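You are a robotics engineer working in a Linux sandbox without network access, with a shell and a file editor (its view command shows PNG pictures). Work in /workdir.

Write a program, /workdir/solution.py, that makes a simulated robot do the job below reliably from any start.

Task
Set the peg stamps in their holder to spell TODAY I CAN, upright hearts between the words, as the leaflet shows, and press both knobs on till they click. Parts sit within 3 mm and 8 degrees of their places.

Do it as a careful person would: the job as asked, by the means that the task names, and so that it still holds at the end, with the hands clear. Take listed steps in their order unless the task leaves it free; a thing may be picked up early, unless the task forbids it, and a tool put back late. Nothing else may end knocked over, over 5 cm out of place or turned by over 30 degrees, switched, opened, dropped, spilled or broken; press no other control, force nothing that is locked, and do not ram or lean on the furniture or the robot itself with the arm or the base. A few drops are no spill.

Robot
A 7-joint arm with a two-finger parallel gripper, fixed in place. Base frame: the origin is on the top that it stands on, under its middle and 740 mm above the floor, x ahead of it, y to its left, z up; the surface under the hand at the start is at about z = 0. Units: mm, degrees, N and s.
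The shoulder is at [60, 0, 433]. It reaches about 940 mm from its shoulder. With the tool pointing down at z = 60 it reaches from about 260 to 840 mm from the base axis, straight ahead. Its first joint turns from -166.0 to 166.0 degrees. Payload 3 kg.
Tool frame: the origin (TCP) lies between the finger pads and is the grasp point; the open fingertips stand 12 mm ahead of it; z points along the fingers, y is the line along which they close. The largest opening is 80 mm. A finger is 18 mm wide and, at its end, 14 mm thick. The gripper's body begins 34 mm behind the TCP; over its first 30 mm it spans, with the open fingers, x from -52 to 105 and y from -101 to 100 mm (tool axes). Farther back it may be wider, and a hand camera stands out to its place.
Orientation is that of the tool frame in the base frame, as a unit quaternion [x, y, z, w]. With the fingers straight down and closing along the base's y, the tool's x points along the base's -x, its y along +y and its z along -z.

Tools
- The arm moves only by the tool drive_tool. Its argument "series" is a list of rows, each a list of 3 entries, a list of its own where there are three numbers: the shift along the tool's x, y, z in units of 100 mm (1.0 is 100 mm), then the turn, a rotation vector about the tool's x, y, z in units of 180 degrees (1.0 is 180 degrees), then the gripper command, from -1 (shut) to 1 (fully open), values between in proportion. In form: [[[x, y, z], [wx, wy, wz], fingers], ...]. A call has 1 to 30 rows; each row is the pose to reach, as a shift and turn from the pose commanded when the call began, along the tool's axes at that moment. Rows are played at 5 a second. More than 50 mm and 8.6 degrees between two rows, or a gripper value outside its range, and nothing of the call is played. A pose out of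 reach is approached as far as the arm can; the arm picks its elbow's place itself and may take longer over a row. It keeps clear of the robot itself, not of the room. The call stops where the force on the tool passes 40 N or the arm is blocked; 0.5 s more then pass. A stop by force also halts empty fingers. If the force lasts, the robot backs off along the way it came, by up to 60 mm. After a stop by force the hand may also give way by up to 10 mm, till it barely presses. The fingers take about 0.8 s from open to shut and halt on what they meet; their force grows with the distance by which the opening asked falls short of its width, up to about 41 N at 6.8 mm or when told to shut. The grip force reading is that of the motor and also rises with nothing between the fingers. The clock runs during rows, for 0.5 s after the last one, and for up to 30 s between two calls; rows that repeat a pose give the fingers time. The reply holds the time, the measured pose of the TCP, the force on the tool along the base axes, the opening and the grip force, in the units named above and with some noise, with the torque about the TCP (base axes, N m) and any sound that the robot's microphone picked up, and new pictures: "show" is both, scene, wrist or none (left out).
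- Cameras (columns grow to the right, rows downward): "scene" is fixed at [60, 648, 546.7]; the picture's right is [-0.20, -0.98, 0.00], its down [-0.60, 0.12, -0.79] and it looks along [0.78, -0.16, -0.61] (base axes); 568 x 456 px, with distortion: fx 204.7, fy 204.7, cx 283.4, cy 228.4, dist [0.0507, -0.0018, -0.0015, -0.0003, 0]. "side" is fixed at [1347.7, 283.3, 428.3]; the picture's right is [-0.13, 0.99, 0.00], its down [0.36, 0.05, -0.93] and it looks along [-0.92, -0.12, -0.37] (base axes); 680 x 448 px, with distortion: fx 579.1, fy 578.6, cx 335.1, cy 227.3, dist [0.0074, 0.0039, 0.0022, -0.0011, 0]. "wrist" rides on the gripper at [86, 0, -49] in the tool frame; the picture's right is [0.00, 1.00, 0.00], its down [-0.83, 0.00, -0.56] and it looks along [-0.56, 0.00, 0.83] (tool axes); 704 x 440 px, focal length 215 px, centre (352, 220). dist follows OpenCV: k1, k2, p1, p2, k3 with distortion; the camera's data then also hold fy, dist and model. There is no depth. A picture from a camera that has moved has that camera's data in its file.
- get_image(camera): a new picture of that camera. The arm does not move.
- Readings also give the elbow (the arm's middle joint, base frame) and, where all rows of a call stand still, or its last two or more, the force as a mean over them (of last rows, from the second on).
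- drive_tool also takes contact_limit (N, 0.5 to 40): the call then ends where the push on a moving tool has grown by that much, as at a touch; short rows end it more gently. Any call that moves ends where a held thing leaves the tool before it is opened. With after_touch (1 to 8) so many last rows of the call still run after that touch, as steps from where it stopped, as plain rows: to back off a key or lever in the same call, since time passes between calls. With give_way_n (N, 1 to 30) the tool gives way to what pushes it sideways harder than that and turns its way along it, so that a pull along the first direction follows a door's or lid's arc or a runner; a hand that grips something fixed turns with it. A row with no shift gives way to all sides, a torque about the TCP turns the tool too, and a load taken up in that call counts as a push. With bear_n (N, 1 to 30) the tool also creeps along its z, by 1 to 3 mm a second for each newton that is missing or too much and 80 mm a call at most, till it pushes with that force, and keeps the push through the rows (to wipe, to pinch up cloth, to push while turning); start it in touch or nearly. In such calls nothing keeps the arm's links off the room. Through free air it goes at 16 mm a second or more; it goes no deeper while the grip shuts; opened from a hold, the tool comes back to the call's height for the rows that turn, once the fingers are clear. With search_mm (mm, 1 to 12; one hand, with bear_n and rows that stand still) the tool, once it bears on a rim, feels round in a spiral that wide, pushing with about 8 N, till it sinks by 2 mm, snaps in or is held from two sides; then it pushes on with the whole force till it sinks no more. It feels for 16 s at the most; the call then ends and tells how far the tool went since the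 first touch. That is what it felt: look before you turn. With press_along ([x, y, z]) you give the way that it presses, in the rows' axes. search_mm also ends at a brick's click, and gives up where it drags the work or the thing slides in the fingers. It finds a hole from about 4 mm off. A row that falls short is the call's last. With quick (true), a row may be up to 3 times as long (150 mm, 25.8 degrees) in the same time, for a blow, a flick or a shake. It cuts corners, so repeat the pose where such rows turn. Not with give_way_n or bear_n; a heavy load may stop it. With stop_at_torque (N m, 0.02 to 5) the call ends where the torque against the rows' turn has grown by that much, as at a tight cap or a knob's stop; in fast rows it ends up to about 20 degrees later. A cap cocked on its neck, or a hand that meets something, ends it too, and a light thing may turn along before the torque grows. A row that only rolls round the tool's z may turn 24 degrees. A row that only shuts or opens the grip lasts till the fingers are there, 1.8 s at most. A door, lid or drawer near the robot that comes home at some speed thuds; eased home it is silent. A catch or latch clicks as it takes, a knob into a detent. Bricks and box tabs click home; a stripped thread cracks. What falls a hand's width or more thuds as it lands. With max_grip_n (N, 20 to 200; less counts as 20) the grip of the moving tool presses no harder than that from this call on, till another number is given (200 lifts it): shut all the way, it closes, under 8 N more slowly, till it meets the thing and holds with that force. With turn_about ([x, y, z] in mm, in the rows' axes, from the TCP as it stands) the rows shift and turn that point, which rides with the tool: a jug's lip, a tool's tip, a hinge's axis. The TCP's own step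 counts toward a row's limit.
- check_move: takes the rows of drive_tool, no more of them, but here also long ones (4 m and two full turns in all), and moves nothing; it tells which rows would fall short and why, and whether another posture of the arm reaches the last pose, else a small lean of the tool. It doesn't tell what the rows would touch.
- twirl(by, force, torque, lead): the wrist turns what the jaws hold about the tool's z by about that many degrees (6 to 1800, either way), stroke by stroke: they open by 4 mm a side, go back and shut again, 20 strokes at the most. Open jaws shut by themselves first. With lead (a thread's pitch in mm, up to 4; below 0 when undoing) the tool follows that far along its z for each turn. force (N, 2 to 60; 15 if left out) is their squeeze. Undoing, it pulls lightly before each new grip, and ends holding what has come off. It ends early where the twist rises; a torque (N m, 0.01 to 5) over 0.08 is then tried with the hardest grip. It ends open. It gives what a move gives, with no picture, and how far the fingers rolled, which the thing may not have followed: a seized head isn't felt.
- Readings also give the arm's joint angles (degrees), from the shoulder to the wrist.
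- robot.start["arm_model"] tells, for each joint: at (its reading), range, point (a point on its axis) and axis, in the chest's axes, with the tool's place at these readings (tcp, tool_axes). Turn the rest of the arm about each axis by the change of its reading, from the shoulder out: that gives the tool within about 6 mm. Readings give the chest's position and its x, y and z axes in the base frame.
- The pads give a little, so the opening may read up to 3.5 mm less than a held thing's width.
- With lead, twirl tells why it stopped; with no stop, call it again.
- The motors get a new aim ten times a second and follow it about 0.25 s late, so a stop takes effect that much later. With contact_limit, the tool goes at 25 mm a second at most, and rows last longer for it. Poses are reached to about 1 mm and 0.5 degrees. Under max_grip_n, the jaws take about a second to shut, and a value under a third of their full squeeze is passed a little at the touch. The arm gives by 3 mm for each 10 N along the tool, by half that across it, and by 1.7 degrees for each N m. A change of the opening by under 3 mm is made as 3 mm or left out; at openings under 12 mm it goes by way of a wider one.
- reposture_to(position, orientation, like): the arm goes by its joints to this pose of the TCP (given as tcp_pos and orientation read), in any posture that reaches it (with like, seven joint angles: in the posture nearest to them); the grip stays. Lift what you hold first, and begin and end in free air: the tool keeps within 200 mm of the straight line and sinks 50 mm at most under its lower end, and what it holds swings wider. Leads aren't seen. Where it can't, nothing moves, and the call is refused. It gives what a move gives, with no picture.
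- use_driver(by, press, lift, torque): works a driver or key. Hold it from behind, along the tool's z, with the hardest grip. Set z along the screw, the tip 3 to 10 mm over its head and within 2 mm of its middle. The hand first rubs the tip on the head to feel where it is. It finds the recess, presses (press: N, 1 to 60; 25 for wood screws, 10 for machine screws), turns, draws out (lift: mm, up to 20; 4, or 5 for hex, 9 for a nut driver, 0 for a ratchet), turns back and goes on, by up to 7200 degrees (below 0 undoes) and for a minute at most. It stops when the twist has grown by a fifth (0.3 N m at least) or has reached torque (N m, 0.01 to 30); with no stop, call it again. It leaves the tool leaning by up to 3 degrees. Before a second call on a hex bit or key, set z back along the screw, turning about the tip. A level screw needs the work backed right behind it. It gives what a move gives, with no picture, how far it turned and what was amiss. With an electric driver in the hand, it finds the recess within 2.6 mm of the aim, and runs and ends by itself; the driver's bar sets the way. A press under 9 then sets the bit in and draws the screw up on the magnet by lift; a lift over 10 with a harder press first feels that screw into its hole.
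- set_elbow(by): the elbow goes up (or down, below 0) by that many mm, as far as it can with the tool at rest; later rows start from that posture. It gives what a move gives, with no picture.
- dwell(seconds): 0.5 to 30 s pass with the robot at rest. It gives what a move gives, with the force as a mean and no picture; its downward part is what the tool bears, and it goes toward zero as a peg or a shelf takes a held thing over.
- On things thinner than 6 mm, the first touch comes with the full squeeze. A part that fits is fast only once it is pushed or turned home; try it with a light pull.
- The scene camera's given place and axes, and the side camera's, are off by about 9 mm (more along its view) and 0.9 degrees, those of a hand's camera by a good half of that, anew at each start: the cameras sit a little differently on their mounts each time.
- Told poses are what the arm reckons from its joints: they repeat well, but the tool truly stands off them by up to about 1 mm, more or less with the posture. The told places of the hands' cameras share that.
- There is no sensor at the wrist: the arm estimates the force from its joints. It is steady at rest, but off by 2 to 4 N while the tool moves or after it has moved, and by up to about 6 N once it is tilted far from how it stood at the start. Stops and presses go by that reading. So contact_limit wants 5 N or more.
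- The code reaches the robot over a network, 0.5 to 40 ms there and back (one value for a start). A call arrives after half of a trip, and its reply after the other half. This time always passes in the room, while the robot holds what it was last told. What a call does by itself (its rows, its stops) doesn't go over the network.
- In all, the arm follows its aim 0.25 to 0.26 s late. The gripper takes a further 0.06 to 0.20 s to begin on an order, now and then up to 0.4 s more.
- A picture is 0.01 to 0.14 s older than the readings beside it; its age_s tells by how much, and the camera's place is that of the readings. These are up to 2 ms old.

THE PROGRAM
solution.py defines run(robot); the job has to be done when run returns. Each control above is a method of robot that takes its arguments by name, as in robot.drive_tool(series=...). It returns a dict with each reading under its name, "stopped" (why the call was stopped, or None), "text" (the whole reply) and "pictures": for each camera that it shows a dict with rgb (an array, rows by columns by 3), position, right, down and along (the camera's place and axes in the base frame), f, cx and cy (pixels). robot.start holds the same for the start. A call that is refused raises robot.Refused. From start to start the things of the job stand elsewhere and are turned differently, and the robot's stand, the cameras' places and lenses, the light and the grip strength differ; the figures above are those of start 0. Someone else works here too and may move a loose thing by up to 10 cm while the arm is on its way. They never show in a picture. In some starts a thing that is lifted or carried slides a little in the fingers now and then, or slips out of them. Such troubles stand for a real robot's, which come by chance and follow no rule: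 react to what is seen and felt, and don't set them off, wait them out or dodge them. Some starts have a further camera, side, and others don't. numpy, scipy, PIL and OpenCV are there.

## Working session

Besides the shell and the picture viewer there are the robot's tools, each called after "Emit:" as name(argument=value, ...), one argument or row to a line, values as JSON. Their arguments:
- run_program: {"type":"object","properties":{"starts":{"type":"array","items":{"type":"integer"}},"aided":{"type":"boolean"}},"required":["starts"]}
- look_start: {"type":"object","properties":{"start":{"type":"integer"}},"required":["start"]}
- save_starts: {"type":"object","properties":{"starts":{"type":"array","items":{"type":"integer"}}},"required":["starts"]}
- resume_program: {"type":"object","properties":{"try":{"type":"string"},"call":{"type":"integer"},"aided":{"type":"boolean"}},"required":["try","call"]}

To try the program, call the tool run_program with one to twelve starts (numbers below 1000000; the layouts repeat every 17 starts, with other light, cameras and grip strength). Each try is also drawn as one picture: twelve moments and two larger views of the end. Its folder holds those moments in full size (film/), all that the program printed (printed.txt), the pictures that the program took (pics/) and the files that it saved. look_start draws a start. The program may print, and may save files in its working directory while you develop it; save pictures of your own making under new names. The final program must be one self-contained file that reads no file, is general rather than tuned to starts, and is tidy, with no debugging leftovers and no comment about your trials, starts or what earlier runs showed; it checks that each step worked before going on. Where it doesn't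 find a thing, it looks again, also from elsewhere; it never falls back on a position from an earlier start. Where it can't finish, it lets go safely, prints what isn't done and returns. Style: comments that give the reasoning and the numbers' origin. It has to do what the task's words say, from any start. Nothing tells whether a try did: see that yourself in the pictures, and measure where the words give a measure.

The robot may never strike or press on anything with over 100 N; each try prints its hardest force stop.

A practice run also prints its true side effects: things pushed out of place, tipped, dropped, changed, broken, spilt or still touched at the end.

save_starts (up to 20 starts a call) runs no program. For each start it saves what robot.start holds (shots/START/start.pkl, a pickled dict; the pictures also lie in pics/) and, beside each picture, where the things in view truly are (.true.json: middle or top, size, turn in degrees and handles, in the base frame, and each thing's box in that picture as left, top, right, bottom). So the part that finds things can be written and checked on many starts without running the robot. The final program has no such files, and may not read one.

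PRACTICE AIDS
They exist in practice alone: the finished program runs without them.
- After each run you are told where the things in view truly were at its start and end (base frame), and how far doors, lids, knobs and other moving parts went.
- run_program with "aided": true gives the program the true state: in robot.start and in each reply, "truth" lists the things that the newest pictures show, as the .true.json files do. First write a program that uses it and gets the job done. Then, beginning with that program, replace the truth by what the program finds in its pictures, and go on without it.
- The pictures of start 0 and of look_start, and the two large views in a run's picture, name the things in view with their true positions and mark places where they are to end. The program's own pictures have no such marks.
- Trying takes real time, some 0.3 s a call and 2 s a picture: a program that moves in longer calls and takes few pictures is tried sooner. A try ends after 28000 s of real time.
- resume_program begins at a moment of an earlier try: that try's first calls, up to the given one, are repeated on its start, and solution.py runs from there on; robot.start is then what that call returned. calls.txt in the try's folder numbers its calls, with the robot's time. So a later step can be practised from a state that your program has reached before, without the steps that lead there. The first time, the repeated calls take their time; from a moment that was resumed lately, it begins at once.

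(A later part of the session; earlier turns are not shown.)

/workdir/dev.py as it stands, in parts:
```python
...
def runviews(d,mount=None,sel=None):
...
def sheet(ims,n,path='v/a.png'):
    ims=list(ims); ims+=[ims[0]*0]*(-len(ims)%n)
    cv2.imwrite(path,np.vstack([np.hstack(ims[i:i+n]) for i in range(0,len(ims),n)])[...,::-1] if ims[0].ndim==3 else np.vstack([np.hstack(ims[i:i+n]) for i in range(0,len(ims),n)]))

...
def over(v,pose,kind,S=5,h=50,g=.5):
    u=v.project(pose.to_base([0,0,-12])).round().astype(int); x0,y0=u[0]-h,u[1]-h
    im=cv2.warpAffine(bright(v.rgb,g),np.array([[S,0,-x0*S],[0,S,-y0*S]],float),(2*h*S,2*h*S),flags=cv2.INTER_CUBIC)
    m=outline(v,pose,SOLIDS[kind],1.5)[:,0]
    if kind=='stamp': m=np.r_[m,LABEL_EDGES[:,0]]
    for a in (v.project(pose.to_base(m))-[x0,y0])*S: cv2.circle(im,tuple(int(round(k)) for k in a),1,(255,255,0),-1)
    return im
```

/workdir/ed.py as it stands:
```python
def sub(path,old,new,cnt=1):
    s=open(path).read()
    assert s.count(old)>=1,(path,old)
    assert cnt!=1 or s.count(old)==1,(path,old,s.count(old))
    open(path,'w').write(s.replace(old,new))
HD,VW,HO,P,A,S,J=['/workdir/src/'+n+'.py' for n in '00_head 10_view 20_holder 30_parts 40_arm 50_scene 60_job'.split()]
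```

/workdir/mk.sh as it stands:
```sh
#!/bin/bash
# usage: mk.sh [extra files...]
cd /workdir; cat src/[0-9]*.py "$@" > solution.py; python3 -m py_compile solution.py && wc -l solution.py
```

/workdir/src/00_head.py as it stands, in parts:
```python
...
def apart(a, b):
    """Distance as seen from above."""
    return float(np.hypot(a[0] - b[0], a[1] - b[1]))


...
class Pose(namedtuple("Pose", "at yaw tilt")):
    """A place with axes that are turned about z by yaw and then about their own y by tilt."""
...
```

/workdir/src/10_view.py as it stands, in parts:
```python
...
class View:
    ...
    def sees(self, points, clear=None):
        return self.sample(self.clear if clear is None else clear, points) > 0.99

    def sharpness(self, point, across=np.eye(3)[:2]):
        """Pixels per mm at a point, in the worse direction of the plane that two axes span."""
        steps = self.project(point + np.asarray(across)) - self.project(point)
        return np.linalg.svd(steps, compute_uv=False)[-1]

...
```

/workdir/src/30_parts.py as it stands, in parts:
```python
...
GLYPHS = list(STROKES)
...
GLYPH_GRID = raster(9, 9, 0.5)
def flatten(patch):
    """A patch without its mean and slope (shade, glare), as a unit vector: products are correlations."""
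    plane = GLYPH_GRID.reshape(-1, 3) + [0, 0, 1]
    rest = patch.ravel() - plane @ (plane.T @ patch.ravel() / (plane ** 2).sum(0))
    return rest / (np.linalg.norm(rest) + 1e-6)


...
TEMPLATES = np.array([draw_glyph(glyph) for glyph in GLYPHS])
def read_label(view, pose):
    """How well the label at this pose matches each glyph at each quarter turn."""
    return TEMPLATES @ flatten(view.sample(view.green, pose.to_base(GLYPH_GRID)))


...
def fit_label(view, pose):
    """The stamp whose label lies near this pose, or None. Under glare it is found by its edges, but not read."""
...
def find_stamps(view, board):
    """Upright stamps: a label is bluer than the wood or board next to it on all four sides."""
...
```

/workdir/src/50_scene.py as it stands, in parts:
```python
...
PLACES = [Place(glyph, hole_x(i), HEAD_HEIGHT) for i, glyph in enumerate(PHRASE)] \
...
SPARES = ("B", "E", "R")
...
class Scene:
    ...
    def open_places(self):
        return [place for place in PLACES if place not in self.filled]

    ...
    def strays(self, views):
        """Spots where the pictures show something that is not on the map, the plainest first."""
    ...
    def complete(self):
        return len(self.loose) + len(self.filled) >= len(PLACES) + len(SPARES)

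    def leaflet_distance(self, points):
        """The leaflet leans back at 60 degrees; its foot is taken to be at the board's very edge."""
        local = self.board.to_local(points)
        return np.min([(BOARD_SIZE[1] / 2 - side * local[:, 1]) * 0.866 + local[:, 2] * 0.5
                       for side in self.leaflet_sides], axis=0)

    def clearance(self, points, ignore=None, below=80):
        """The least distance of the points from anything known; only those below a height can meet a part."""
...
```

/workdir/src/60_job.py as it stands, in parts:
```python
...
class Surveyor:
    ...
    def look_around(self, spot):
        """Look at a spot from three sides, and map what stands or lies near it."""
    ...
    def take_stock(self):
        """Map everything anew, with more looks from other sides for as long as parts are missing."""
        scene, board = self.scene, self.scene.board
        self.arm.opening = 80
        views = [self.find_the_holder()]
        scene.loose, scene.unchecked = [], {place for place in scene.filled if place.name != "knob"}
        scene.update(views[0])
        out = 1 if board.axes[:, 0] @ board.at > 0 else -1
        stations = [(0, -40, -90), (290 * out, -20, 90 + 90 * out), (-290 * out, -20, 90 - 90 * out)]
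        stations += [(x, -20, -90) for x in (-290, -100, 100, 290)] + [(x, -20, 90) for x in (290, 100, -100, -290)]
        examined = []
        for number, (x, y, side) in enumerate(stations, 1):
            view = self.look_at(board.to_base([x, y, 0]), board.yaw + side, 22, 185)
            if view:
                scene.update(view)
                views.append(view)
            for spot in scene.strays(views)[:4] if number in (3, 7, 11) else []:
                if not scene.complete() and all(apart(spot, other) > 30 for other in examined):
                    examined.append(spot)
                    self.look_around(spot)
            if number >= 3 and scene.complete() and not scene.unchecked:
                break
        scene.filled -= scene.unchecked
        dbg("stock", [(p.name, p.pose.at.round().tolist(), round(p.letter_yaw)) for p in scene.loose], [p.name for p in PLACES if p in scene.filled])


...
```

Emit:
run_program(
  starts=[9,3,13,16],
  aided=true,
)

```text
start 9: the program ran to its end; ended at 425 s after 328 calls; force stops 0; side effects: none; picture: runs/011_start9/film.png
truly, at the start (base frame, mm): stamp holder middle [494.0, -231.0, 19.0], turned -1.0 degrees; letter t stamp middle [739.0, -281.0, 22.0], turned 81.0 degrees; letter o stamp middle [245.0, -209.0, 22.0], turned 3.0 degrees; letter d stamp middle [321.0, -351.0, 22.0], turned 89.0 degrees; letter a stamp middle [827.0, -352.0, 22.0], turned -126.0 degrees; letter y stamp middle [241.0, -349.0, 22.0], turned -1.0 degrees; heart stamp middle [165.0, -263.0, 22.0], turned -54.0 degrees; letter i stamp middle [813.0, -294.0, 22.0], turned 4.0 degrees; heart stamp middle [661.0, -360.0, 22.0], turned -1.0 degrees; letter c stamp middle [243.0, -279.0, 22.0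], turned -91.0 degrees; letter a stamp middle [183.0, -202.0, 22.0], turned -15.0 degrees; letter n stamp middle [745.0, -222.0, 22.0], turned -5.0 degrees; holder knob middle [431.0, -354.0, 22.0], turned -1.0 degrees; holder knob middle [551.0, -357.0, 22.0], turned -1.0 degrees; letter b stamp middle [171.0, -348.0, 22.0], turned -1.0 degrees; stamping board middle [493.0, -266.0, 3.0], turned -1.0 degrees
truly, at the end (base frame, mm): stamp holder middle [493.0, -230.0, 19.0], turned -1.0 degrees; letter t stamp middle [368.0, -227.0, 23.0], turned -1.0 degrees; letter o stamp middle [394.0, -227.0, 23.0], turned -2.0 degrees; letter d stamp middle [419.0, -228.0, 23.0], turned -2.0 degrees; letter a stamp middle [594.0, -233.0, 23.0], turned -1.0 degrees; letter y stamp middle [469.0, -229.0, 23.0], turned -1.0 degrees; heart stamp middle [543.0, -232.0, 23.0], turned -1.0 degrees; letter i stamp middle [519.0, -231.0, 23.0], turned -1.0 degrees; heart stamp middle [494.0, -230.0, 23.0], turned -2.0 degrees; letter c stamp middle [568.0, -232.0, 23.0], turned -1.0 degrees; letter a stamp middle [444.0, -229.0, 23.0], turned -1.0 degrees; letter n stamp middle [618.0, -233.0, 23.0], turned -2.0 degrees; holder knob middle [331.0, -226.0, 38.0], turned 16.0 degrees; holder knob middle [655.0, -234.0, 38.0], turned -31.0 degrees; letter b stamp middle [171.0, -348.0, 22.0], turned -1.0 degrees; stamping board middle [494.0, -266.0, 3.0], turned -1.0 degrees
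Done: the holder reads TODAY I CAN and both knobs have clicked.

start 3: the program ran to its end; ended at 340 s after 223 calls; force stops 0; side effects: none; picture: runs/011_start3/film.png
truly, at the start (base frame, mm): stamp holder middle [426.0, 334.0, 19.0], turned 46.0 degrees; letter t stamp middle [624.0, 475.0, 22.0], turned -173.0 degrees; letter o stamp middle [241.0, 166.0, 22.0], turned 50.0 degrees; letter d stamp middle [384.0, 112.0, 22.0], turned -121.0 degrees; letter a stamp middle [739.0, 477.0, 22.0], turned 40.0 degrees; letter y stamp middle [342.0, 68.0, 22.0], turned 46.0 degrees; heart stamp middle [243.0, 67.0, 22.0], turned -134.0 degrees; letter i stamp middle [689.0, 525.0, 22.0], turned 51.0 degrees; heart stamp middle [634.0, 369.0, 22.0], turned 46.0 degrees; letter c stamp middle [267.0, 116.0, 22.0], turned -22.0 degrees; letter a stamp middle [186.0, 104.0, 22.0], turned -127.0 degrees; letter n stamp middle [590.0, 524.0, 22.0], turned 42.0 degrees; holder knob middle [474.0, 204.0, 22.0], turned 46.0 degrees; holder knob middle [567.0, 304.0, 22.0], turned -176.0 degrees; letter b stamp middle [293.0, 18.0, 22.0], turned 46.0 degrees; stamping board middle [451.0, 310.0, 3.0], turned 46.0 degrees
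truly, at the end (base frame, mm): stamp holder middle [426.0, 334.0, 19.0], turned 46.0 degrees; letter t stamp middle [624.0, 475.0, 22.0], turned -173.0 degrees; letter o stamp middle [241.0, 166.0, 22.0], turned 50.0 degrees; letter d stamp middle [384.0, 112.0, 22.0], turned -121.0 degrees; letter a stamp middle [739.0, 477.0, 22.0], turned 40.0 degrees; letter y stamp middle [342.0, 68.0, 22.0], turned 46.0 degrees; heart stamp middle [243.0, 67.0, 22.0], turned -134.0 degrees; letter i stamp middle [689.0, 525.0, 22.0], turned 51.0 degrees; heart stamp middle [634.0, 369.0, 22.0], turned 46.0 degrees; letter c stamp middle [267.0, 116.0, 22.0], turned -22.0 degrees; letter a stamp middle [186.0, 104.0, 22.0], turned -127.0 degrees; letter n stamp middle [590.0, 524.0, 22.0], turned 42.0 degrees; holder knob middle [474.0, 204.0, 22.0], turned 46.0 degrees; holder knob middle [567.0, 304.0, 22.0], turned -176.0 degrees; letter b stamp middle [293.0, 18.0, 22.0], turned 46.0 degrees; stamping board middle [451.0, 310.0, 3.0], turned 46.0 degrees
Taking stock again: no T is on the map.
Taking stock again: no T is on the map.
Taking stock again: no T is on the map.
Taking stock again: no T is on the map.
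Taking stock again: no T is on the map.
Taking stock again: no T is on the map.
Taking stock again: no T is on the map.
Taking stock again: no T is on the map.
Not done: the T is not in its place; the O is not in its place; the D is not in its place; the A is not in its place; the Y is not in its place; the heart is not in its place; the I is not in its place; the heart is not in its place; the C is not in its place; the A is not in its place; the N is not in its place; the knob is not in its place; the knob is not in its place.

start 13: the program ran to its end; ended at 469 s after 366 calls; force stops 0; side effects: none; picture: runs/011_start13/film.png
truly, at the start (base frame, mm): stamp holder middle [512.0, -183.0, 19.0], turned -1.0 degrees; letter t stamp middle [762.0, -223.0, 22.0], turned -24.0 degrees; letter o stamp middle [253.0, -150.0, 22.0], turned 118.0 degrees; letter d stamp middle [341.0, -306.0, 22.0], turned 89.0 degrees; letter a stamp middle [846.0, -295.0, 22.0], turned -80.0 degrees; letter y stamp middle [261.0, -305.0, 22.0], turned -1.0 degrees; heart stamp middle [173.0, -217.0, 22.0], turned -19.0 degrees; letter i stamp middle [832.0, -242.0, 22.0], turned 4.0 degrees; heart stamp middle [681.0, -310.0, 22.0], turned -1.0 degrees; letter c stamp middle [262.0, -235.0, 22.0], turned -91.0 degrees; letter a stamp middle [173.0, -168.0, 22.0], turned 27.0 degrees; letter n stamp middle [762.0, -171.0, 22.0], turned -5.0 degrees; holder knob middle [436.0, -289.0, 22.0], turned -74.0 degrees; holder knob middle [571.0, -308.0, 22.0], turned -1.0 degrees; stamping board middle [512.0, -218.0, 3.0], turned -1.0 degrees; letter b stamp middle [191.0, -304.0, 22.0], turned -1.0 degrees
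truly, at the end (base frame, mm): stamp holder middle [512.0, -183.0, 19.0], turned -1.0 degrees; letter t stamp middle [387.0, -181.0, 23.0], turned 0.0 degrees; letter o stamp middle [413.0, -181.0, 23.0], turned 179.0 degrees; letter d stamp middle [437.0, -182.0, 23.0], turned 0.0 degrees; letter a stamp middle [612.0, -184.0, 23.0], turned -1.0 degrees; letter y stamp middle [487.0, -182.0, 23.0], turned 0.0 degrees; heart stamp middle [562.0, -183.0, 23.0], turned -1.0 degrees; letter i stamp middle [537.0, -183.0, 23.0], turned 180.0 degrees; heart stamp middle [512.0, -182.0, 23.0], turned -1.0 degrees; letter c stamp middle [587.0, -184.0, 23.0], turned 0.0 degrees; letter a stamp middle [462.0, -182.0, 23.0], turned -1.0 degrees; letter n stamp middle [637.0, -184.0, 23.0], turned -1.0 degrees; holder knob middle [350.0, -180.0, 38.0], turned 136.0 degrees; holder knob middle [674.0, -185.0, 38.0], turned 11.0 degrees; letter b stamp middle [191.0, -304.0, 22.0], turned -1.0 degrees; stamping board middle [512.0, -218.0, 3.0], turned -1.0 degrees
Done: the holder reads TODAY I CAN and both knobs have clicked.

start 16: the program ran to its end; ended at 458 s after 354 calls; force stops 0; side effects: none; picture: runs/011_start16/film.png
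truly, at the start (base frame, mm): stamp holder middle [449.0, -310.0, 19.0], turned -43.0 degrees; letter t stamp middle [318.0, -101.0, 22.0], turned 138.0 degrees; letter o stamp middle [641.0, -489.0, 22.0], turned 142.0 degrees; letter d stamp middle [676.0, -332.0, 22.0], turned -132.0 degrees; letter a stamp middle [314.0, -2.0, 22.0], turned 132.0 degrees; letter y stamp middle [735.0, -386.0, 22.0], turned 138.0 degrees; heart stamp middle [740.0, -485.0, 22.0], turned -42.0 degrees; letter i stamp middle [267.0, -70.0, 22.0], turned -23.0 degrees; heart stamp middle [425.0, -103.0, 22.0], turned 138.0 degrees; letter c stamp middle [668.0, -444.0, 22.0], turned 73.0 degrees; letter a stamp middle [694.0, -512.0, 22.0], turned -116.0 degrees; letter n stamp middle [263.0, -133.0, 22.0], turned -77.0 degrees; holder knob middle [595.0, -258.0, 22.0], turned 138.0 degrees; holder knob middle [506.0, -177.0, 22.0], turned 138.0 degrees; stamping board middle [490.0, -284.0, 3.0], turned 138.0 degrees; letter e stamp middle [366.0, -49.0, 22.0], turned 145.0 degrees
truly, at the end (base frame, mm): stamp holder middle [447.0, -310.0, 19.0], turned -43.0 degrees; letter t stamp middle [539.0, -396.0, 23.0], turned 137.0 degrees; letter o stamp middle [520.0, -378.0, 23.0], turned 137.0 degrees; letter d stamp middle [503.0, -362.0, 23.0], turned 137.0 degrees; letter a stamp middle [374.0, -242.0, 23.0], turned 138.0 degrees; letter y stamp middle [466.0, -328.0, 23.0], turned 136.0 degrees; heart stamp middle [411.0, -277.0, 23.0], turned 137.0 degrees; letter i stamp middle [429.0, -293.0, 23.0], turned -42.0 degrees; heart stamp middle [447.0, -310.0, 23.0], turned 137.0 degrees; letter c stamp middle [393.0, -259.0, 23.0], turned 137.0 degrees; letter a stamp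 middle [484.0, -344.0, 23.0], turned 138.0 degrees; letter n stamp middle [356.0, -225.0, 23.0], turned -42.0 degrees; holder knob middle [566.0, -421.0, 38.0], turned 111.0 degrees; holder knob middle [329.0, -200.0, 38.0], turned 132.0 degrees; letter e stamp middle [366.0, -49.0, 22.0], turned 145.0 degrees; letter r stamp middle [220.0, -105.0, 22.0], turned 138.0 degrees
Done: the holder reads TODAY I CAN and both knobs have clicked.
```

```bash
cd /workdir && grep -v '^  mv\|^  pic\|^  straight' runs/011_start3/log.txt | cut -c1-700 | head -24; cat > t17.py <<'E'
from dev import *
D=pickle.load(open('patches2.pkl','rb'))
ims=[]
for G in 'IONT':
    P_=[(p,s) for g,p,s,d,i,sh in D if g==G and s>1.0 and (TEMPLATES@flatten(p)).max()>0.9]
    c=[]
    for p,s in P_:
        ink=np.clip(np.percentile(p,70)-p-0.15*np.percentile(p,70),0,None)[2:-2,2:-2]
        c.append((GLYPH_GRID[2:-2,2:-2,:2]*ink[...,None]).sum((0,1))/ink.sum())
    print(G,len(c),np.mean(c,0),np.std(c,0))
    m=np.mean([flatten(p) for p,s in P_],0).reshape(37,37)
    for a in (m,(m-m[::-1,::-1])*3): ims.append(cv2.resize(np.clip(128+a*2000,0,255).astype('u1'),(222,222),interpolation=cv2.INTER_CUBIC))
sheet(ims,4)
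E
python3 t17.py
```

```text
holder Pose(at=array([430.12, 330.93,  21.82]), yaw=45.9940356735673, tilt=0.0) 1.0
holder Pose(at=array([430.11, 331.49,  22.26]), yaw=46.06672552904205, tilt=0.0) 0.98
holder Pose(at=array([429.2 , 337.56,  22.74]), yaw=45.9696829649953, tilt=0.0) 0.94
holder Pose(at=array([423.1 , 337.12,  22.27]), yaw=46.07892997248039, tilt=0.0) 0.99
holder Pose(at=array([423.86, 330.8 ,  21.97]), yaw=45.997534083193145, tilt=0.0) 0.93
cal [-1.31 -1.71 -2.08  0.76  0.31 -0.11] Pose(at=array([426.59, 334.24,  22.  ]), yaw=46.245998640076834, tilt=0.0) [1.   0.96 1.   0.99]
holder Pose(at=array([426.33, 334.28,  22.  ]), yaw=46.229914435648375, tilt=0.0) 1.0
knob? [567.19 304.81  37.  ] 1.0 0.7
knob? [475.17 204.27  37.  ] 1.0 0.7
knob? [387.92 124.38  37.  ] 0.49 0.6
knob? [566.91 304.54  37.  ] 0.93 1.5
knob? [474.64 203.88  37.  ] 0.89 1.5
knob? [474.26 205.72  37.  ] 0.97 1.6
stock [('*', [634.0, 370.0, 37.0], 46), ('knob', [567.0, 305.0, 37.0], -1), ('knob', [474.0, 206.0, 37.0], -7), ('D', [385.0, 112.0, 37.0], 239), ('I', [623.0, 476.0, 37.0], 187), ('I', [689.0, 526.0, 37.0], 51), ('E', [691.0, 427.0, 37.0], 53), ('N', [590.0, 523.0, 37.0], 42), ('A', [740.0, 477.0, 37.0], 400), ('R', [638.0, 574.0, 37.0], 46), ('C', [268.0, 116.0, 37.0], 338), ('A', [186.0, 103.0, 37.0], 233), ('*', [243.0, 66.0, 37.0], 226), ('Y', [342.0, 68.0, 37.0], 46), ('O', [241.0, 165.0, 37.0], 50), ('B', [294.0, 18.0, 37.0], 46)] []
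TROUBLE no T is on the map
holder Pose(at=array([426.21, 333.99,  22.  ]), yaw=46.243939073442654, tilt=0.0) 1.0
knob? [475.07 204.03  37.  ] 1.0 0.7
knob? [566.97 304.54  37.  ] 1.0 0.7
knob? [388.14 122.71  37.  ] 0.41 0.6
knob? [474.85 203.88  37.  ] 0.92 1.5
knob? [566.98 304.49  37.  ] 0.91 1.5
knob? [473.98 205.53  37.  ] 0.95 1.6
stock [('*', [634.0, 370.0, 37.0], 46), ('knob', [474.0, 206.0, 37.0], 7), ('knob', [567.0, 304.0, 37.0], 5), ('D', [384.0, 112.0, 37.0], 239), ('I', [623.0, 476.0, 37.0], 187), ('I', [689.0, 525.0, 37.0], 51), ('E', [692.0, 426.0, 37.0], 53), ('N', [590.0, 523.0, 37.0], 42), ('A', [740.0, 477.0, 37.0], 400), ('R', [639.0, 574.0, 37.0], 46), ('C', [267.0, 116.0, 37.0], 338), ('A', [186.0, 103.0, 37.0], 233), ('*', [243.0, 66.0, 37.0], 227), ('O', [241.0, 165.0, 37.0], 50), ('Y', [342.0, 68.0, 37.0], 46), ('B', [293.0, 18.0, 37.0], 46)] []
TROUBLE no T is on the map
I 17 [-0.19  0.1 ] [0.13 0.36]
O 27 [-0.04 -0.09] [0.16 0.57]
N 20 [-0.16 -0.19] [0.44 0.63]
T 32 [-0.2   2.11] [0.26 0.46]
```

View /workdir/v/a.png

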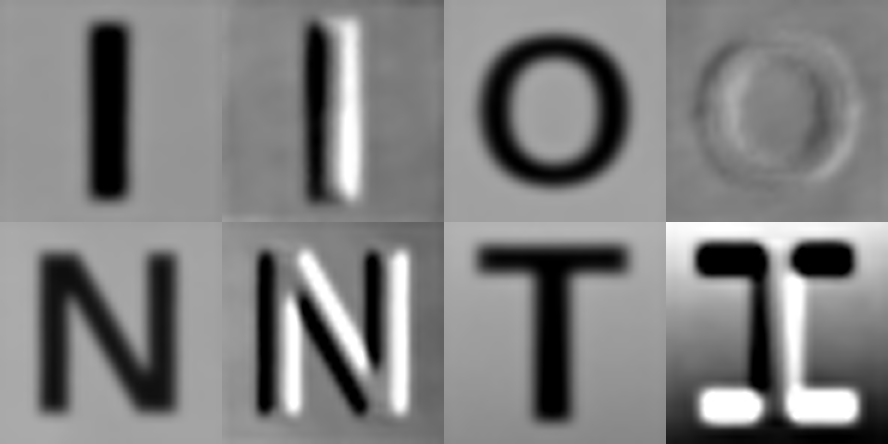

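```bash
cd /workdir && cat > t18.py <<'E'
from dev import *
V=runviews('011_start3',sel=range(7,12))
ims=[]
pose=Pose([623.5,475.5,37],187)
for i in range(7,12):
    v=V[i]
    if v.sees(pose.at[None])[0]:
        f=fit_label(v,pose)
        m=read_label(v,f.pose if f else pose)
        print(i,v.sharpness(pose.at),f and (f.name,f.pose),m[GLYPHS.index('T')],m[GLYPHS.index('I')],[ (p.name,p.pose.at) for p in find_stamps(v,Pose(*v.rec['board'])) if apart(p.pose.at,pose.at)<10])
        ims.append(over(v,f.pose if f else pose,'stamp',S=5,h=40,g=.9))
sheet(ims,3)
E
python3 t18.py
```

```text
7 0.7375093600509948 ('T', Pose(at=array([623.72, 476.51,  37.  ]), yaw=187.1575032108213, tilt=0.0)) [ 0.91 -0.13  0.61 -0.12] [ 0.72 -0.01  0.72 -0.01] []
8 0.7408775372017468 ('I', Pose(at=array([623.29, 476.09,  37.  ]), yaw=186.9671202025345, tilt=0.0)) [ 0.91 -0.05  0.75 -0.05] [0.93 0.06 0.93 0.06] [('I', array([623.29, 476.08,  37.  ]))]
9 1.9895142357377962 None [ 0.38 -0.14  0.31 -0.1 ] [0.34 0.01 0.34 0.01] []
11 0.7405005968991563 ('T', Pose(at=array([623.44, 476.26,  37.  ]), yaw=187.15519443594508, tilt=0.0)) [ 0.91 -0.13  0.61 -0.12] [ 0.72 -0.01  0.72 -0.01] []
```

View /workdir/v/a.png

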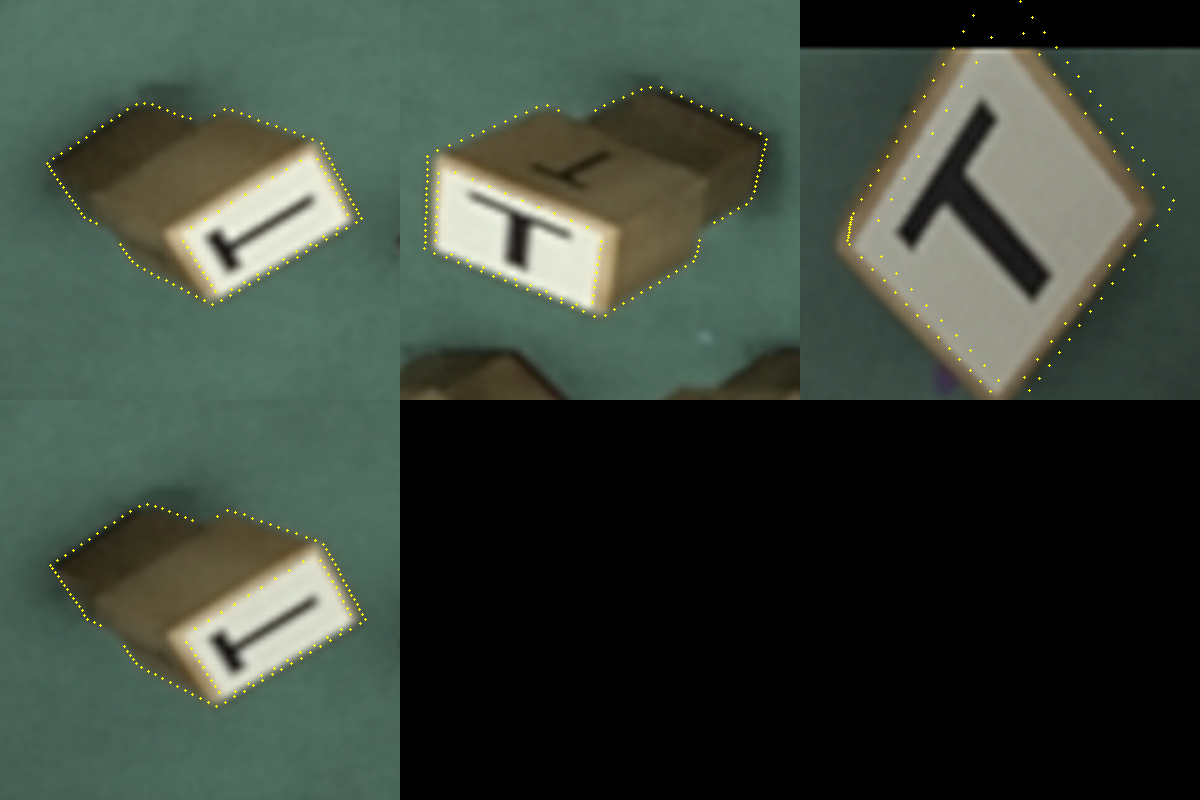

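```bash
cd /workdir && python3 - <<'E'
from ed import *
sub(S,'''        return len(self.loose) + len(self.filled) >= len(PLACES) + len(SPARES)
''','''        return len(self.loose) + len(self.filled) >= len(PLACES) + len(SPARES)

    def doubtful(self):
        """The standing parts of which the map has more than there can be, the least sharply seen first."""
        kit = [place.name for place in self.open_places()] + list(SPARES)
        names = [part.name for part in self.loose]
        return sorted((part for part in self.loose if part.standing and names.count(part.name) > kit.count(part.name)),
                      key=lambda part: part.votes.max())
''')
sub(J,'''            for spot in scene.strays(views)[:4] if number in (3, 7, 11) else []:
                if not scene.complete() and all(apart(spot, other) > 30 for other in examined):
                    examined.append(spot)
                    self.look_around(spot)
            if number >= 3 and scene.complete() and not scene.unchecked:
                break
''','''            for spot in [part.middle for part in scene.doubtful()] + scene.strays(views)[:4] if number in (3, 7, 11) else []:
                if (scene.doubtful() or not scene.complete()) and all(apart(spot, other) > 30 for other in examined):
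                    examined.append(spot)
                    self.look_around(spot)
            if number >= 3 and scene.complete() and not scene.doubtful() and not scene.unchecked:
                break
''')
E
./mk.sh dbg.py; for s in 9 13 16; do echo == $s; grep -v '^  mv\|^  pic\|^  straight\|^knob?\|true held\|^holder\|^held\|^seated' runs/011_start$s/log.txt | cut -c1-200; done
```

```text
1729 solution.py
== 9
cal [-1.55 -6.37  3.29  0.04 -0.74  0.11] Pose(at=array([ 494.69, -230.32,   22.  ]), yaw=358.47384298557506, tilt=0.0) [1.   0.98 1.   1.  ]
stock [('*', [662.0, -360.0, 37.0], 358), ('D', [322.0, -352.0, 37.0], 448), ('knob', [551.0, -357.0, 37.0], 1), ('knob', [431.0, -354.0, 37.0], -3), ('T', [740.0, -280.0, 37.0], 441), ('I', [813.0, -
pick T Pose(at=array([ 739.7 , -280.05,   37.  ]), yaw=440.6319920219879, tilt=0.0) Grasp(turn=180, tilt=0) True
seat Place(name='T', x=-125.0, z=16.0) short -0.3 [ 0.22 -0.3  -0.3 ]
pick O Pose(at=array([ 245.56, -209.2 ,   37.  ]), yaw=362.3772500611361, tilt=0.0) Grasp(turn=180, tilt=0) True
seat Place(name='O', x=-100.0, z=16.0) short 1.1 [-0.27 -0.17  1.13]
pick D Pose(at=array([ 321.92, -351.57,   37.  ]), yaw=358.30158845247445, tilt=0.0) Grasp(turn=270, tilt=0) True
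seat Place(name='D', x=-75.0, z=16.0) short 1.0 [0.14 0.05 1.03]
pick A Pose(at=array([ 183.79, -201.07,   37.  ]), yaw=435.1700935726529, tilt=0.0) Grasp(turn=90, tilt=10) True
seat Place(name='A', x=-50.0, z=16.0) short 1.0 [ 0.15 -0.12  1.03]
pick Y Pose(at=array([ 241.42, -348.77,   37.  ]), yaw=358.26523221981734, tilt=0.0) Grasp(turn=180, tilt=0) True
seat Place(name='Y', x=-25.0, z=16.0) short 0.5 [-0.09 -0.06  0.52]
pick * Pose(at=array([ 660.98, -358.92,   37.  ]), yaw=358.364351935973, tilt=0.0) Grasp(turn=180, tilt=0) True
seat Place(name='*', x=0.0, z=16.0) short 0.4 [-0.17  0.03  0.42]
pick I Pose(at=array([ 814.07, -292.63,   37.  ]), yaw=363.2816557261704, tilt=0.0) Grasp(turn=180, tilt=-20) False
aside ToolPose(at=array([ 630.92, -327.37,   37.3 ]), yaw=165.16976262996846, tilt=-19.943122206180643) (0, np.float64(0.0)) -0.1
pick I Pose(at=array([ 631.25, -327.46,   37.  ]), yaw=345.16976262996843, tilt=0.0) Grasp(turn=180, tilt=0) True
seat Place(name='I', x=25.0, z=16.0) short 0.9 [ 0.31 -0.59  0.91]
pick * Pose(at=array([ 166.6 , -262.62,   37.  ]), yaw=395.9868912347199, tilt=0.0) Grasp(turn=90, tilt=0) True
seat Place(name='*', x=50.0, z=16.0) short 14.5 [-0.74  0.09 14.51]
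searched 1.0 [-3.34 -0.21  1.01]
pick C Pose(at=array([ 243.91, -278.83,   37.  ]), yaw=358.03392996531056, tilt=0.0) Grasp(turn=90, tilt=0) True
seat Place(name='C', x=75.0, z=16.0) short 14.2 [-0.9   0.37 14.2 ]
searched 0.9 [-1.4   0.27  0.9 ]
pick A Pose(at=array([ 828.78, -351.46,   37.  ]), yaw=413.7889958639439, tilt=0.0) Grasp(turn=270, tilt=30) False
aside ToolPose(at=array([ 630.05, -326.27,   38.35]), yaw=-44.830237370031554, tilt=28.974519204890903) (0, np.float64(0.0)) -1.1
pick A Pose(at=array([ 631.25, -327.46,   37.  ]), yaw=405.16976262996843, tilt=0.0) Grasp(turn=0, tilt=0) True
seat Place(name='A', x=100.0, z=16.0) short 0.8 [ 0.13 -0.17  0.8 ]
pick N Pose(at=array([ 746.17, -220.78,   37.  ]), yaw=444.67960309382056, tilt=0.0) Grasp(turn=90, tilt=0) True
seat Place(name='N', x=125.0, z=16.0) short 0.5 [0.33 0.12 0.49]
pick knob Pose(at=array([ 431.69, -353.68,   37.  ]), yaw=-6.118726107600537, tilt=0.0) Grasp(turn=165, tilt=0) True
seat Place(name='knob', x=-162.0, z=31.0) short 10.7 [-0.69  1.54 10.69]
searched 0.3 [-0.69  0.04  0.29]
pick knob Pose(at=array([ 552.73, -356.46,   37.  ]), yaw=-5.772574663547956, tilt=0.0) Grasp(turn=195, tilt=0) True
seat Place(name='knob', x=162.0, z=31.0) short 2.3 [0.36 0.01 2.29]
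stock [('E', [742.0, -362.0, 37.0], 366), ('R', [815.0, -223.0, 37.0], 358), ('B', [172.0, -347.0, 37.0], 359)] ['T', 'O', 'D', 'A', 'Y', '*', 'I', '*', 'C', 'A', 'N', 'knob', 'knob']
== 13
cal [-1.14  4.58  0.4   0.51 -0.04 -0.5 ] Pose(at=array([ 512.41, -182.73,   22.  ]), yaw=359.4085192588137, tilt=0.0) [1. 1. 1. 1.]
stock [('*', [681.0, -310.0, 37.0], 360), ('D', [341.0, -306.0, 37.0], 449), ('knob', [436.0, -289.0, 37.0], 13), ('knob', [571.0, -309.0, 37.0], 1), ('I', [831.0, -242.0, 37.0], 365), ('E', [761.0, -
pick T Pose(at=array([ 761.55, -222.88,   37.  ]), yaw=426.38689895356185, tilt=0.0) Grasp(turn=90, tilt=0) True
seat Place(name='T', x=-125.0, z=16.0) short -0.2 [-0.05  0.05 -0.2 ]
pick O Pose(at=array([ 252.18, -150.5 ,   37.  ]), yaw=387.7844665349381, tilt=0.0) Grasp(turn=90, tilt=10) True
seat Place(name='O', x=-100.0, z=16.0) short 0.2 [ 0.14 -0.47  0.2 ]
pick D Pose(at=array([ 340.65, -306.09,   37.  ]), yaw=359.3152046867362, tilt=0.0) Grasp(turn=270, tilt=0) True
seat Place(name='D', x=-75.0, z=16.0) short 15.7 [ 0.6  -0.13 15.7 ]
searched -0.5 [ 3.4  -0.13 -0.5 ]
pick A Pose(at=array([ 173.51, -168.79,   37.  ]), yaw=387.22897389308963, tilt=0.0) Grasp(turn=270, tilt=-20) False
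aside ToolPose(at=array([ 331.91, -273.41,   36.4 ]), yaw=-45.157933741063914, tilt=-20.069559830454825) (0, np.float64(0.0)) 0.0
pick A Pose(at=array([ 330.97, -272.47,   37.  ]), yaw=404.8420662589361, tilt=0.0) Grasp(turn=180, tilt=0) True
seat Place(name='A', x=-50.0, z=16.0) short 0.2 [0.56 0.17 0.2 ]
pick Y Pose(at=array([ 261.03, -304.76,   37.  ]), yaw=359.3565223902945, tilt=0.0) Grasp(turn=180, tilt=0) True
aside ToolPose(at=array([ 269.47, -331.49,   33.2 ]), yaw=197.34990396814425, tilt=-0.22756830921403168) (0, np.float64(0.0)) 0.3
pick Y Pose(at=array([ 269.88, -331.36,   37.  ]), yaw=377.34990396814425, tilt=0.0) Grasp(turn=180, tilt=0) True
seat Place(name='Y', x=-25.0, z=16.0) short 0.1 [-0.22  0.54  0.1 ]
pick * Pose(at=array([ 681.02, -310.3 ,   37.  ]), yaw=359.2460372945623, tilt=0.0) Grasp(turn=180, tilt=0) True
seat Place(name='*', x=0.0, z=16.0) short -0.1 [ 0.17  0.06 -0.1 ]
pick I Pose(at=array([ 831.19, -241.64,   37.  ]), yaw=364.6175576669087, tilt=0.0) Grasp(turn=180, tilt=-20) True
seat Place(name='I', x=25.0, z=16.0) short -0.2 [ 0.37 -0.13 -0.2 ]
pick * Pose(at=array([ 172.92, -217.76,   37.  ]), yaw=430.92828348232104, tilt=0.0) Grasp(turn=90, tilt=10) True
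seat Place(name='*', x=50.0, z=16.0) short 0.0 [-0.37 -0.14  0.  ]
pick C Pose(at=array([ 261.37, -234.8 ,   37.  ]), yaw=359.56158120299364, tilt=0.0) Grasp(turn=90, tilt=0) True
seat Place(name='C', x=75.0, z=16.0) short -0.1 [ 0.42 -0.13 -0.1 ]
pick A Pose(at=array([ 845.6, -294.7,   37. ]), yaw=369.79265558778894, tilt=0.0) Grasp(turn=-24, tilt=30) False
aside ToolPose(at=array([ 648.81, -277.35,   37.6 ]), yaw=-25.22180108133783, tilt=30.10917251204372) (0, np.float64(0.0)) 0.2
pick A Pose(at=array([ 650.92, -278.34,   37.  ]), yaw=334.77819891866216, tilt=0.0) Grasp(turn=270, tilt=0) True
seat Place(name='A', x=100.0, z=16.0) short -0.0 [ 0.34 -0.09 -0.  ]
pick N Pose(at=array([ 762.62, -170.42,   37.  ]), yaw=355.39086698013944, tilt=0.0) Grasp(turn=0, tilt=0) True
seat Place(name='N', x=125.0, z=16.0) short -0.2 [ 0.29  0.01 -0.2 ]
pick knob Pose(at=array([ 435.43, -288.82,   37.  ]), yaw=8.209806286589707, tilt=0.0) Grasp(turn=330, tilt=0) True
seat Place(name='knob', x=-162.0, z=31.0) short 1.4 [ 0.48 -0.05  1.4 ]
pick knob Pose(at=array([ 570.27, -308.16,   37.  ]), yaw=-0.9253164106383607, tilt=0.0) Grasp(turn=180, tilt=0) True
seat Place(name='knob', x=162.0, z=31.0) short 3.4 [-0.63 -0.76  3.4 ]
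stock [('E', [761.0, -311.0, 37.0], 367), ('R', [832.0, -172.0, 37.0], 359), ('B', [191.0, -304.0, 37.0], 360)] ['T', 'O', 'D', 'A', 'Y', '*', 'I', '*', 'C', 'A', 'N', 'knob', 'knob']
== 16
cal [-8.6   8.22  3.75  0.05  0.18  0.09] Pose(at=array([ 449.43, -310.48,   22.  ]), yaw=137.423962662157, tilt=0.0) [1. 1. 1. 1.]
around [('T', [318.0, -100.0, 22.0], 138, 0), ('R', [219.0, -106.0, 22.0], 138, 0), ('I', [268.0, -70.0, 22.0], 158, 0), ('N', [263.0, -133.0, 22.0], 283, 0)] 16
stock [('C', [670.0, -443.0, 37.0], 434), ('*', [426.0, -101.0, 37.0], 138), ('D', [677.0, -331.0, 37.0], 228), ('knob', [595.0, -257.0, 37.0], -2), ('knob', [505.0, -177.0, 37.0], 2), ('T', [318.0, -
pick T Pose(at=array([ 318.33, -100.05,   37.  ]), yaw=138.26709054868897, tilt=0.0) Grasp(turn=0, tilt=0) True
seat Place(name='T', x=-125.0, z=16.0) short 0.3 [0.65 0.06 0.3 ]
pick O Pose(at=array([ 641.32, -491.39,   37.  ]), yaw=142.03976387207865, tilt=0.0) Grasp(turn=0, tilt=0) True
seat Place(name='O', x=-100.0, z=16.0) short -0.0 [-0.21 -0.33 -0.  ]
pick D Pose(at=array([ 677.44, -330.94,   37.  ]), yaw=138.04158730576742, tilt=0.0) Grasp(turn=90, tilt=0) True
seat Place(name='D', x=-75.0, z=16.0) short -0.1 [-0.07 -0.25 -0.11]
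pick A Pose(at=array([ 695.23, -514.23,   37.  ]), yaw=154.818430472347, tilt=0.0) Grasp(turn=0, tilt=-20) False
aside ToolPose(at=array([ 605.37, -333.87,   36.7 ]), yaw=163.56317614212736, tilt=-19.77844956090296) (0, np.float64(0.0)) -0.2
pick A Pose(at=array([ 606.55, -334.22,   37.  ]), yaw=163.56317614212736, tilt=0.0) Grasp(turn=270, tilt=0) True
seat Place(name='A', x=-50.0, z=16.0) short -0.2 [-0.15  0.   -0.21]
pick Y Pose(at=array([ 735.53, -385.18,   37.  ]), yaw=138.05837623915534, tilt=0.0) Grasp(turn=180, tilt=0) True
seat Place(name='Y', x=-25.0, z=16.0) short 1.7 [-0.31  0.42  1.69]
pick * Pose(at=array([ 425.81, -101.09,   37.  ]), yaw=137.99116443083742, tilt=0.0) Grasp(turn=180, tilt=0) True
seat Place(name='*', x=0.0, z=16.0) short 13.5 [ 0.64  0.19 13.49]
searched 0.2 [-2.56  0.49  0.19]
pick I Pose(at=array([267.57, -71.28,  37.  ]), yaw=157.93966349734802, tilt=0.0) Grasp(turn=180, tilt=-20) True
aside ToolPose(at=array([ 412.65, -132.54,   35.8 ]), yaw=-5.635861929375107, tilt=-20.08864348353681) (0, np.float64(0.0)) 0.3
pick I Pose(at=array([ 411.43, -132.42,   37.  ]), yaw=174.3641380706249, tilt=0.0) Grasp(turn=180, tilt=0) True
seat Place(name='I', x=25.0, z=16.0) short 0.1 [0.35 0.99 0.09]
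pick * Pose(at=array([ 740.74, -485.57,   37.  ]), yaw=138.44757588877647, tilt=0.0) Grasp(turn=180, tilt=30) False
aside ToolPose(at=array([ 604.73, -333.11,   37.9 ]), yaw=-31.43682385787263, tilt=29.878933424153185) (0, np.float64(0.0)) -0.3
pick * Pose(at=array([ 606.55, -334.22,   37.  ]), yaw=148.56317614212736, tilt=0.0) Grasp(turn=180, tilt=0) True
seat Place(name='*', x=50.0, z=16.0) short -0.1 [-0.07 -0.13 -0.11]
pick C Pose(at=array([ 669.53, -444.4 ,   37.  ]), yaw=163.75011804047404, tilt=0.0) Grasp(turn=270, tilt=0) True
seat Place(name='C', x=75.0, z=16.0) short -0.1 [ 0.37 -0.1  -0.11]
pick A Pose(at=array([313.25,  -1.47,  37.  ]), yaw=132.46099894903122, tilt=0.0) Grasp(turn=0, tilt=0) True
seat Place(name='A', x=100.0, z=16.0) short -0.0 [-0.49 -0.16 -0.01]
pick N Pose(at=array([ 264.46, -132.76,   37.  ]), yaw=193.45510252484135, tilt=0.0) Grasp(turn=270, tilt=10) True
seat Place(name='N', x=125.0, z=16.0) short 0.2 [-0.24 -0.    0.19]
pick knob Pose(at=array([ 594.21, -258.5 ,   37.  ]), yaw=-14.4731996567143, tilt=0.0) Grasp(turn=165, tilt=0) True
seat Place(name='knob', x=-162.0, z=31.0) short 10.1 [ 1.46  0.65 10.09]
searched 1.4 [-0.64  0.15  1.39]
pick knob Pose(at=array([ 505.14, -177.03,   37.  ]), yaw=2.058787021173811, tilt=0.0) Grasp(turn=150, tilt=0) True
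seat Place(name='knob', x=162.0, z=31.0) short 0.1 [0.05 0.01 0.09]
stock [('B', [787.0, -433.0, 37.0], 138), ('R', [221.0, -106.0, 37.0], 138), ('E', [366.0, -49.0, 37.0], 145)] ['T', 'O', 'D', 'A', 'Y', '*', 'I', '*', 'C', 'A', 'N', 'knob', 'knob']
```

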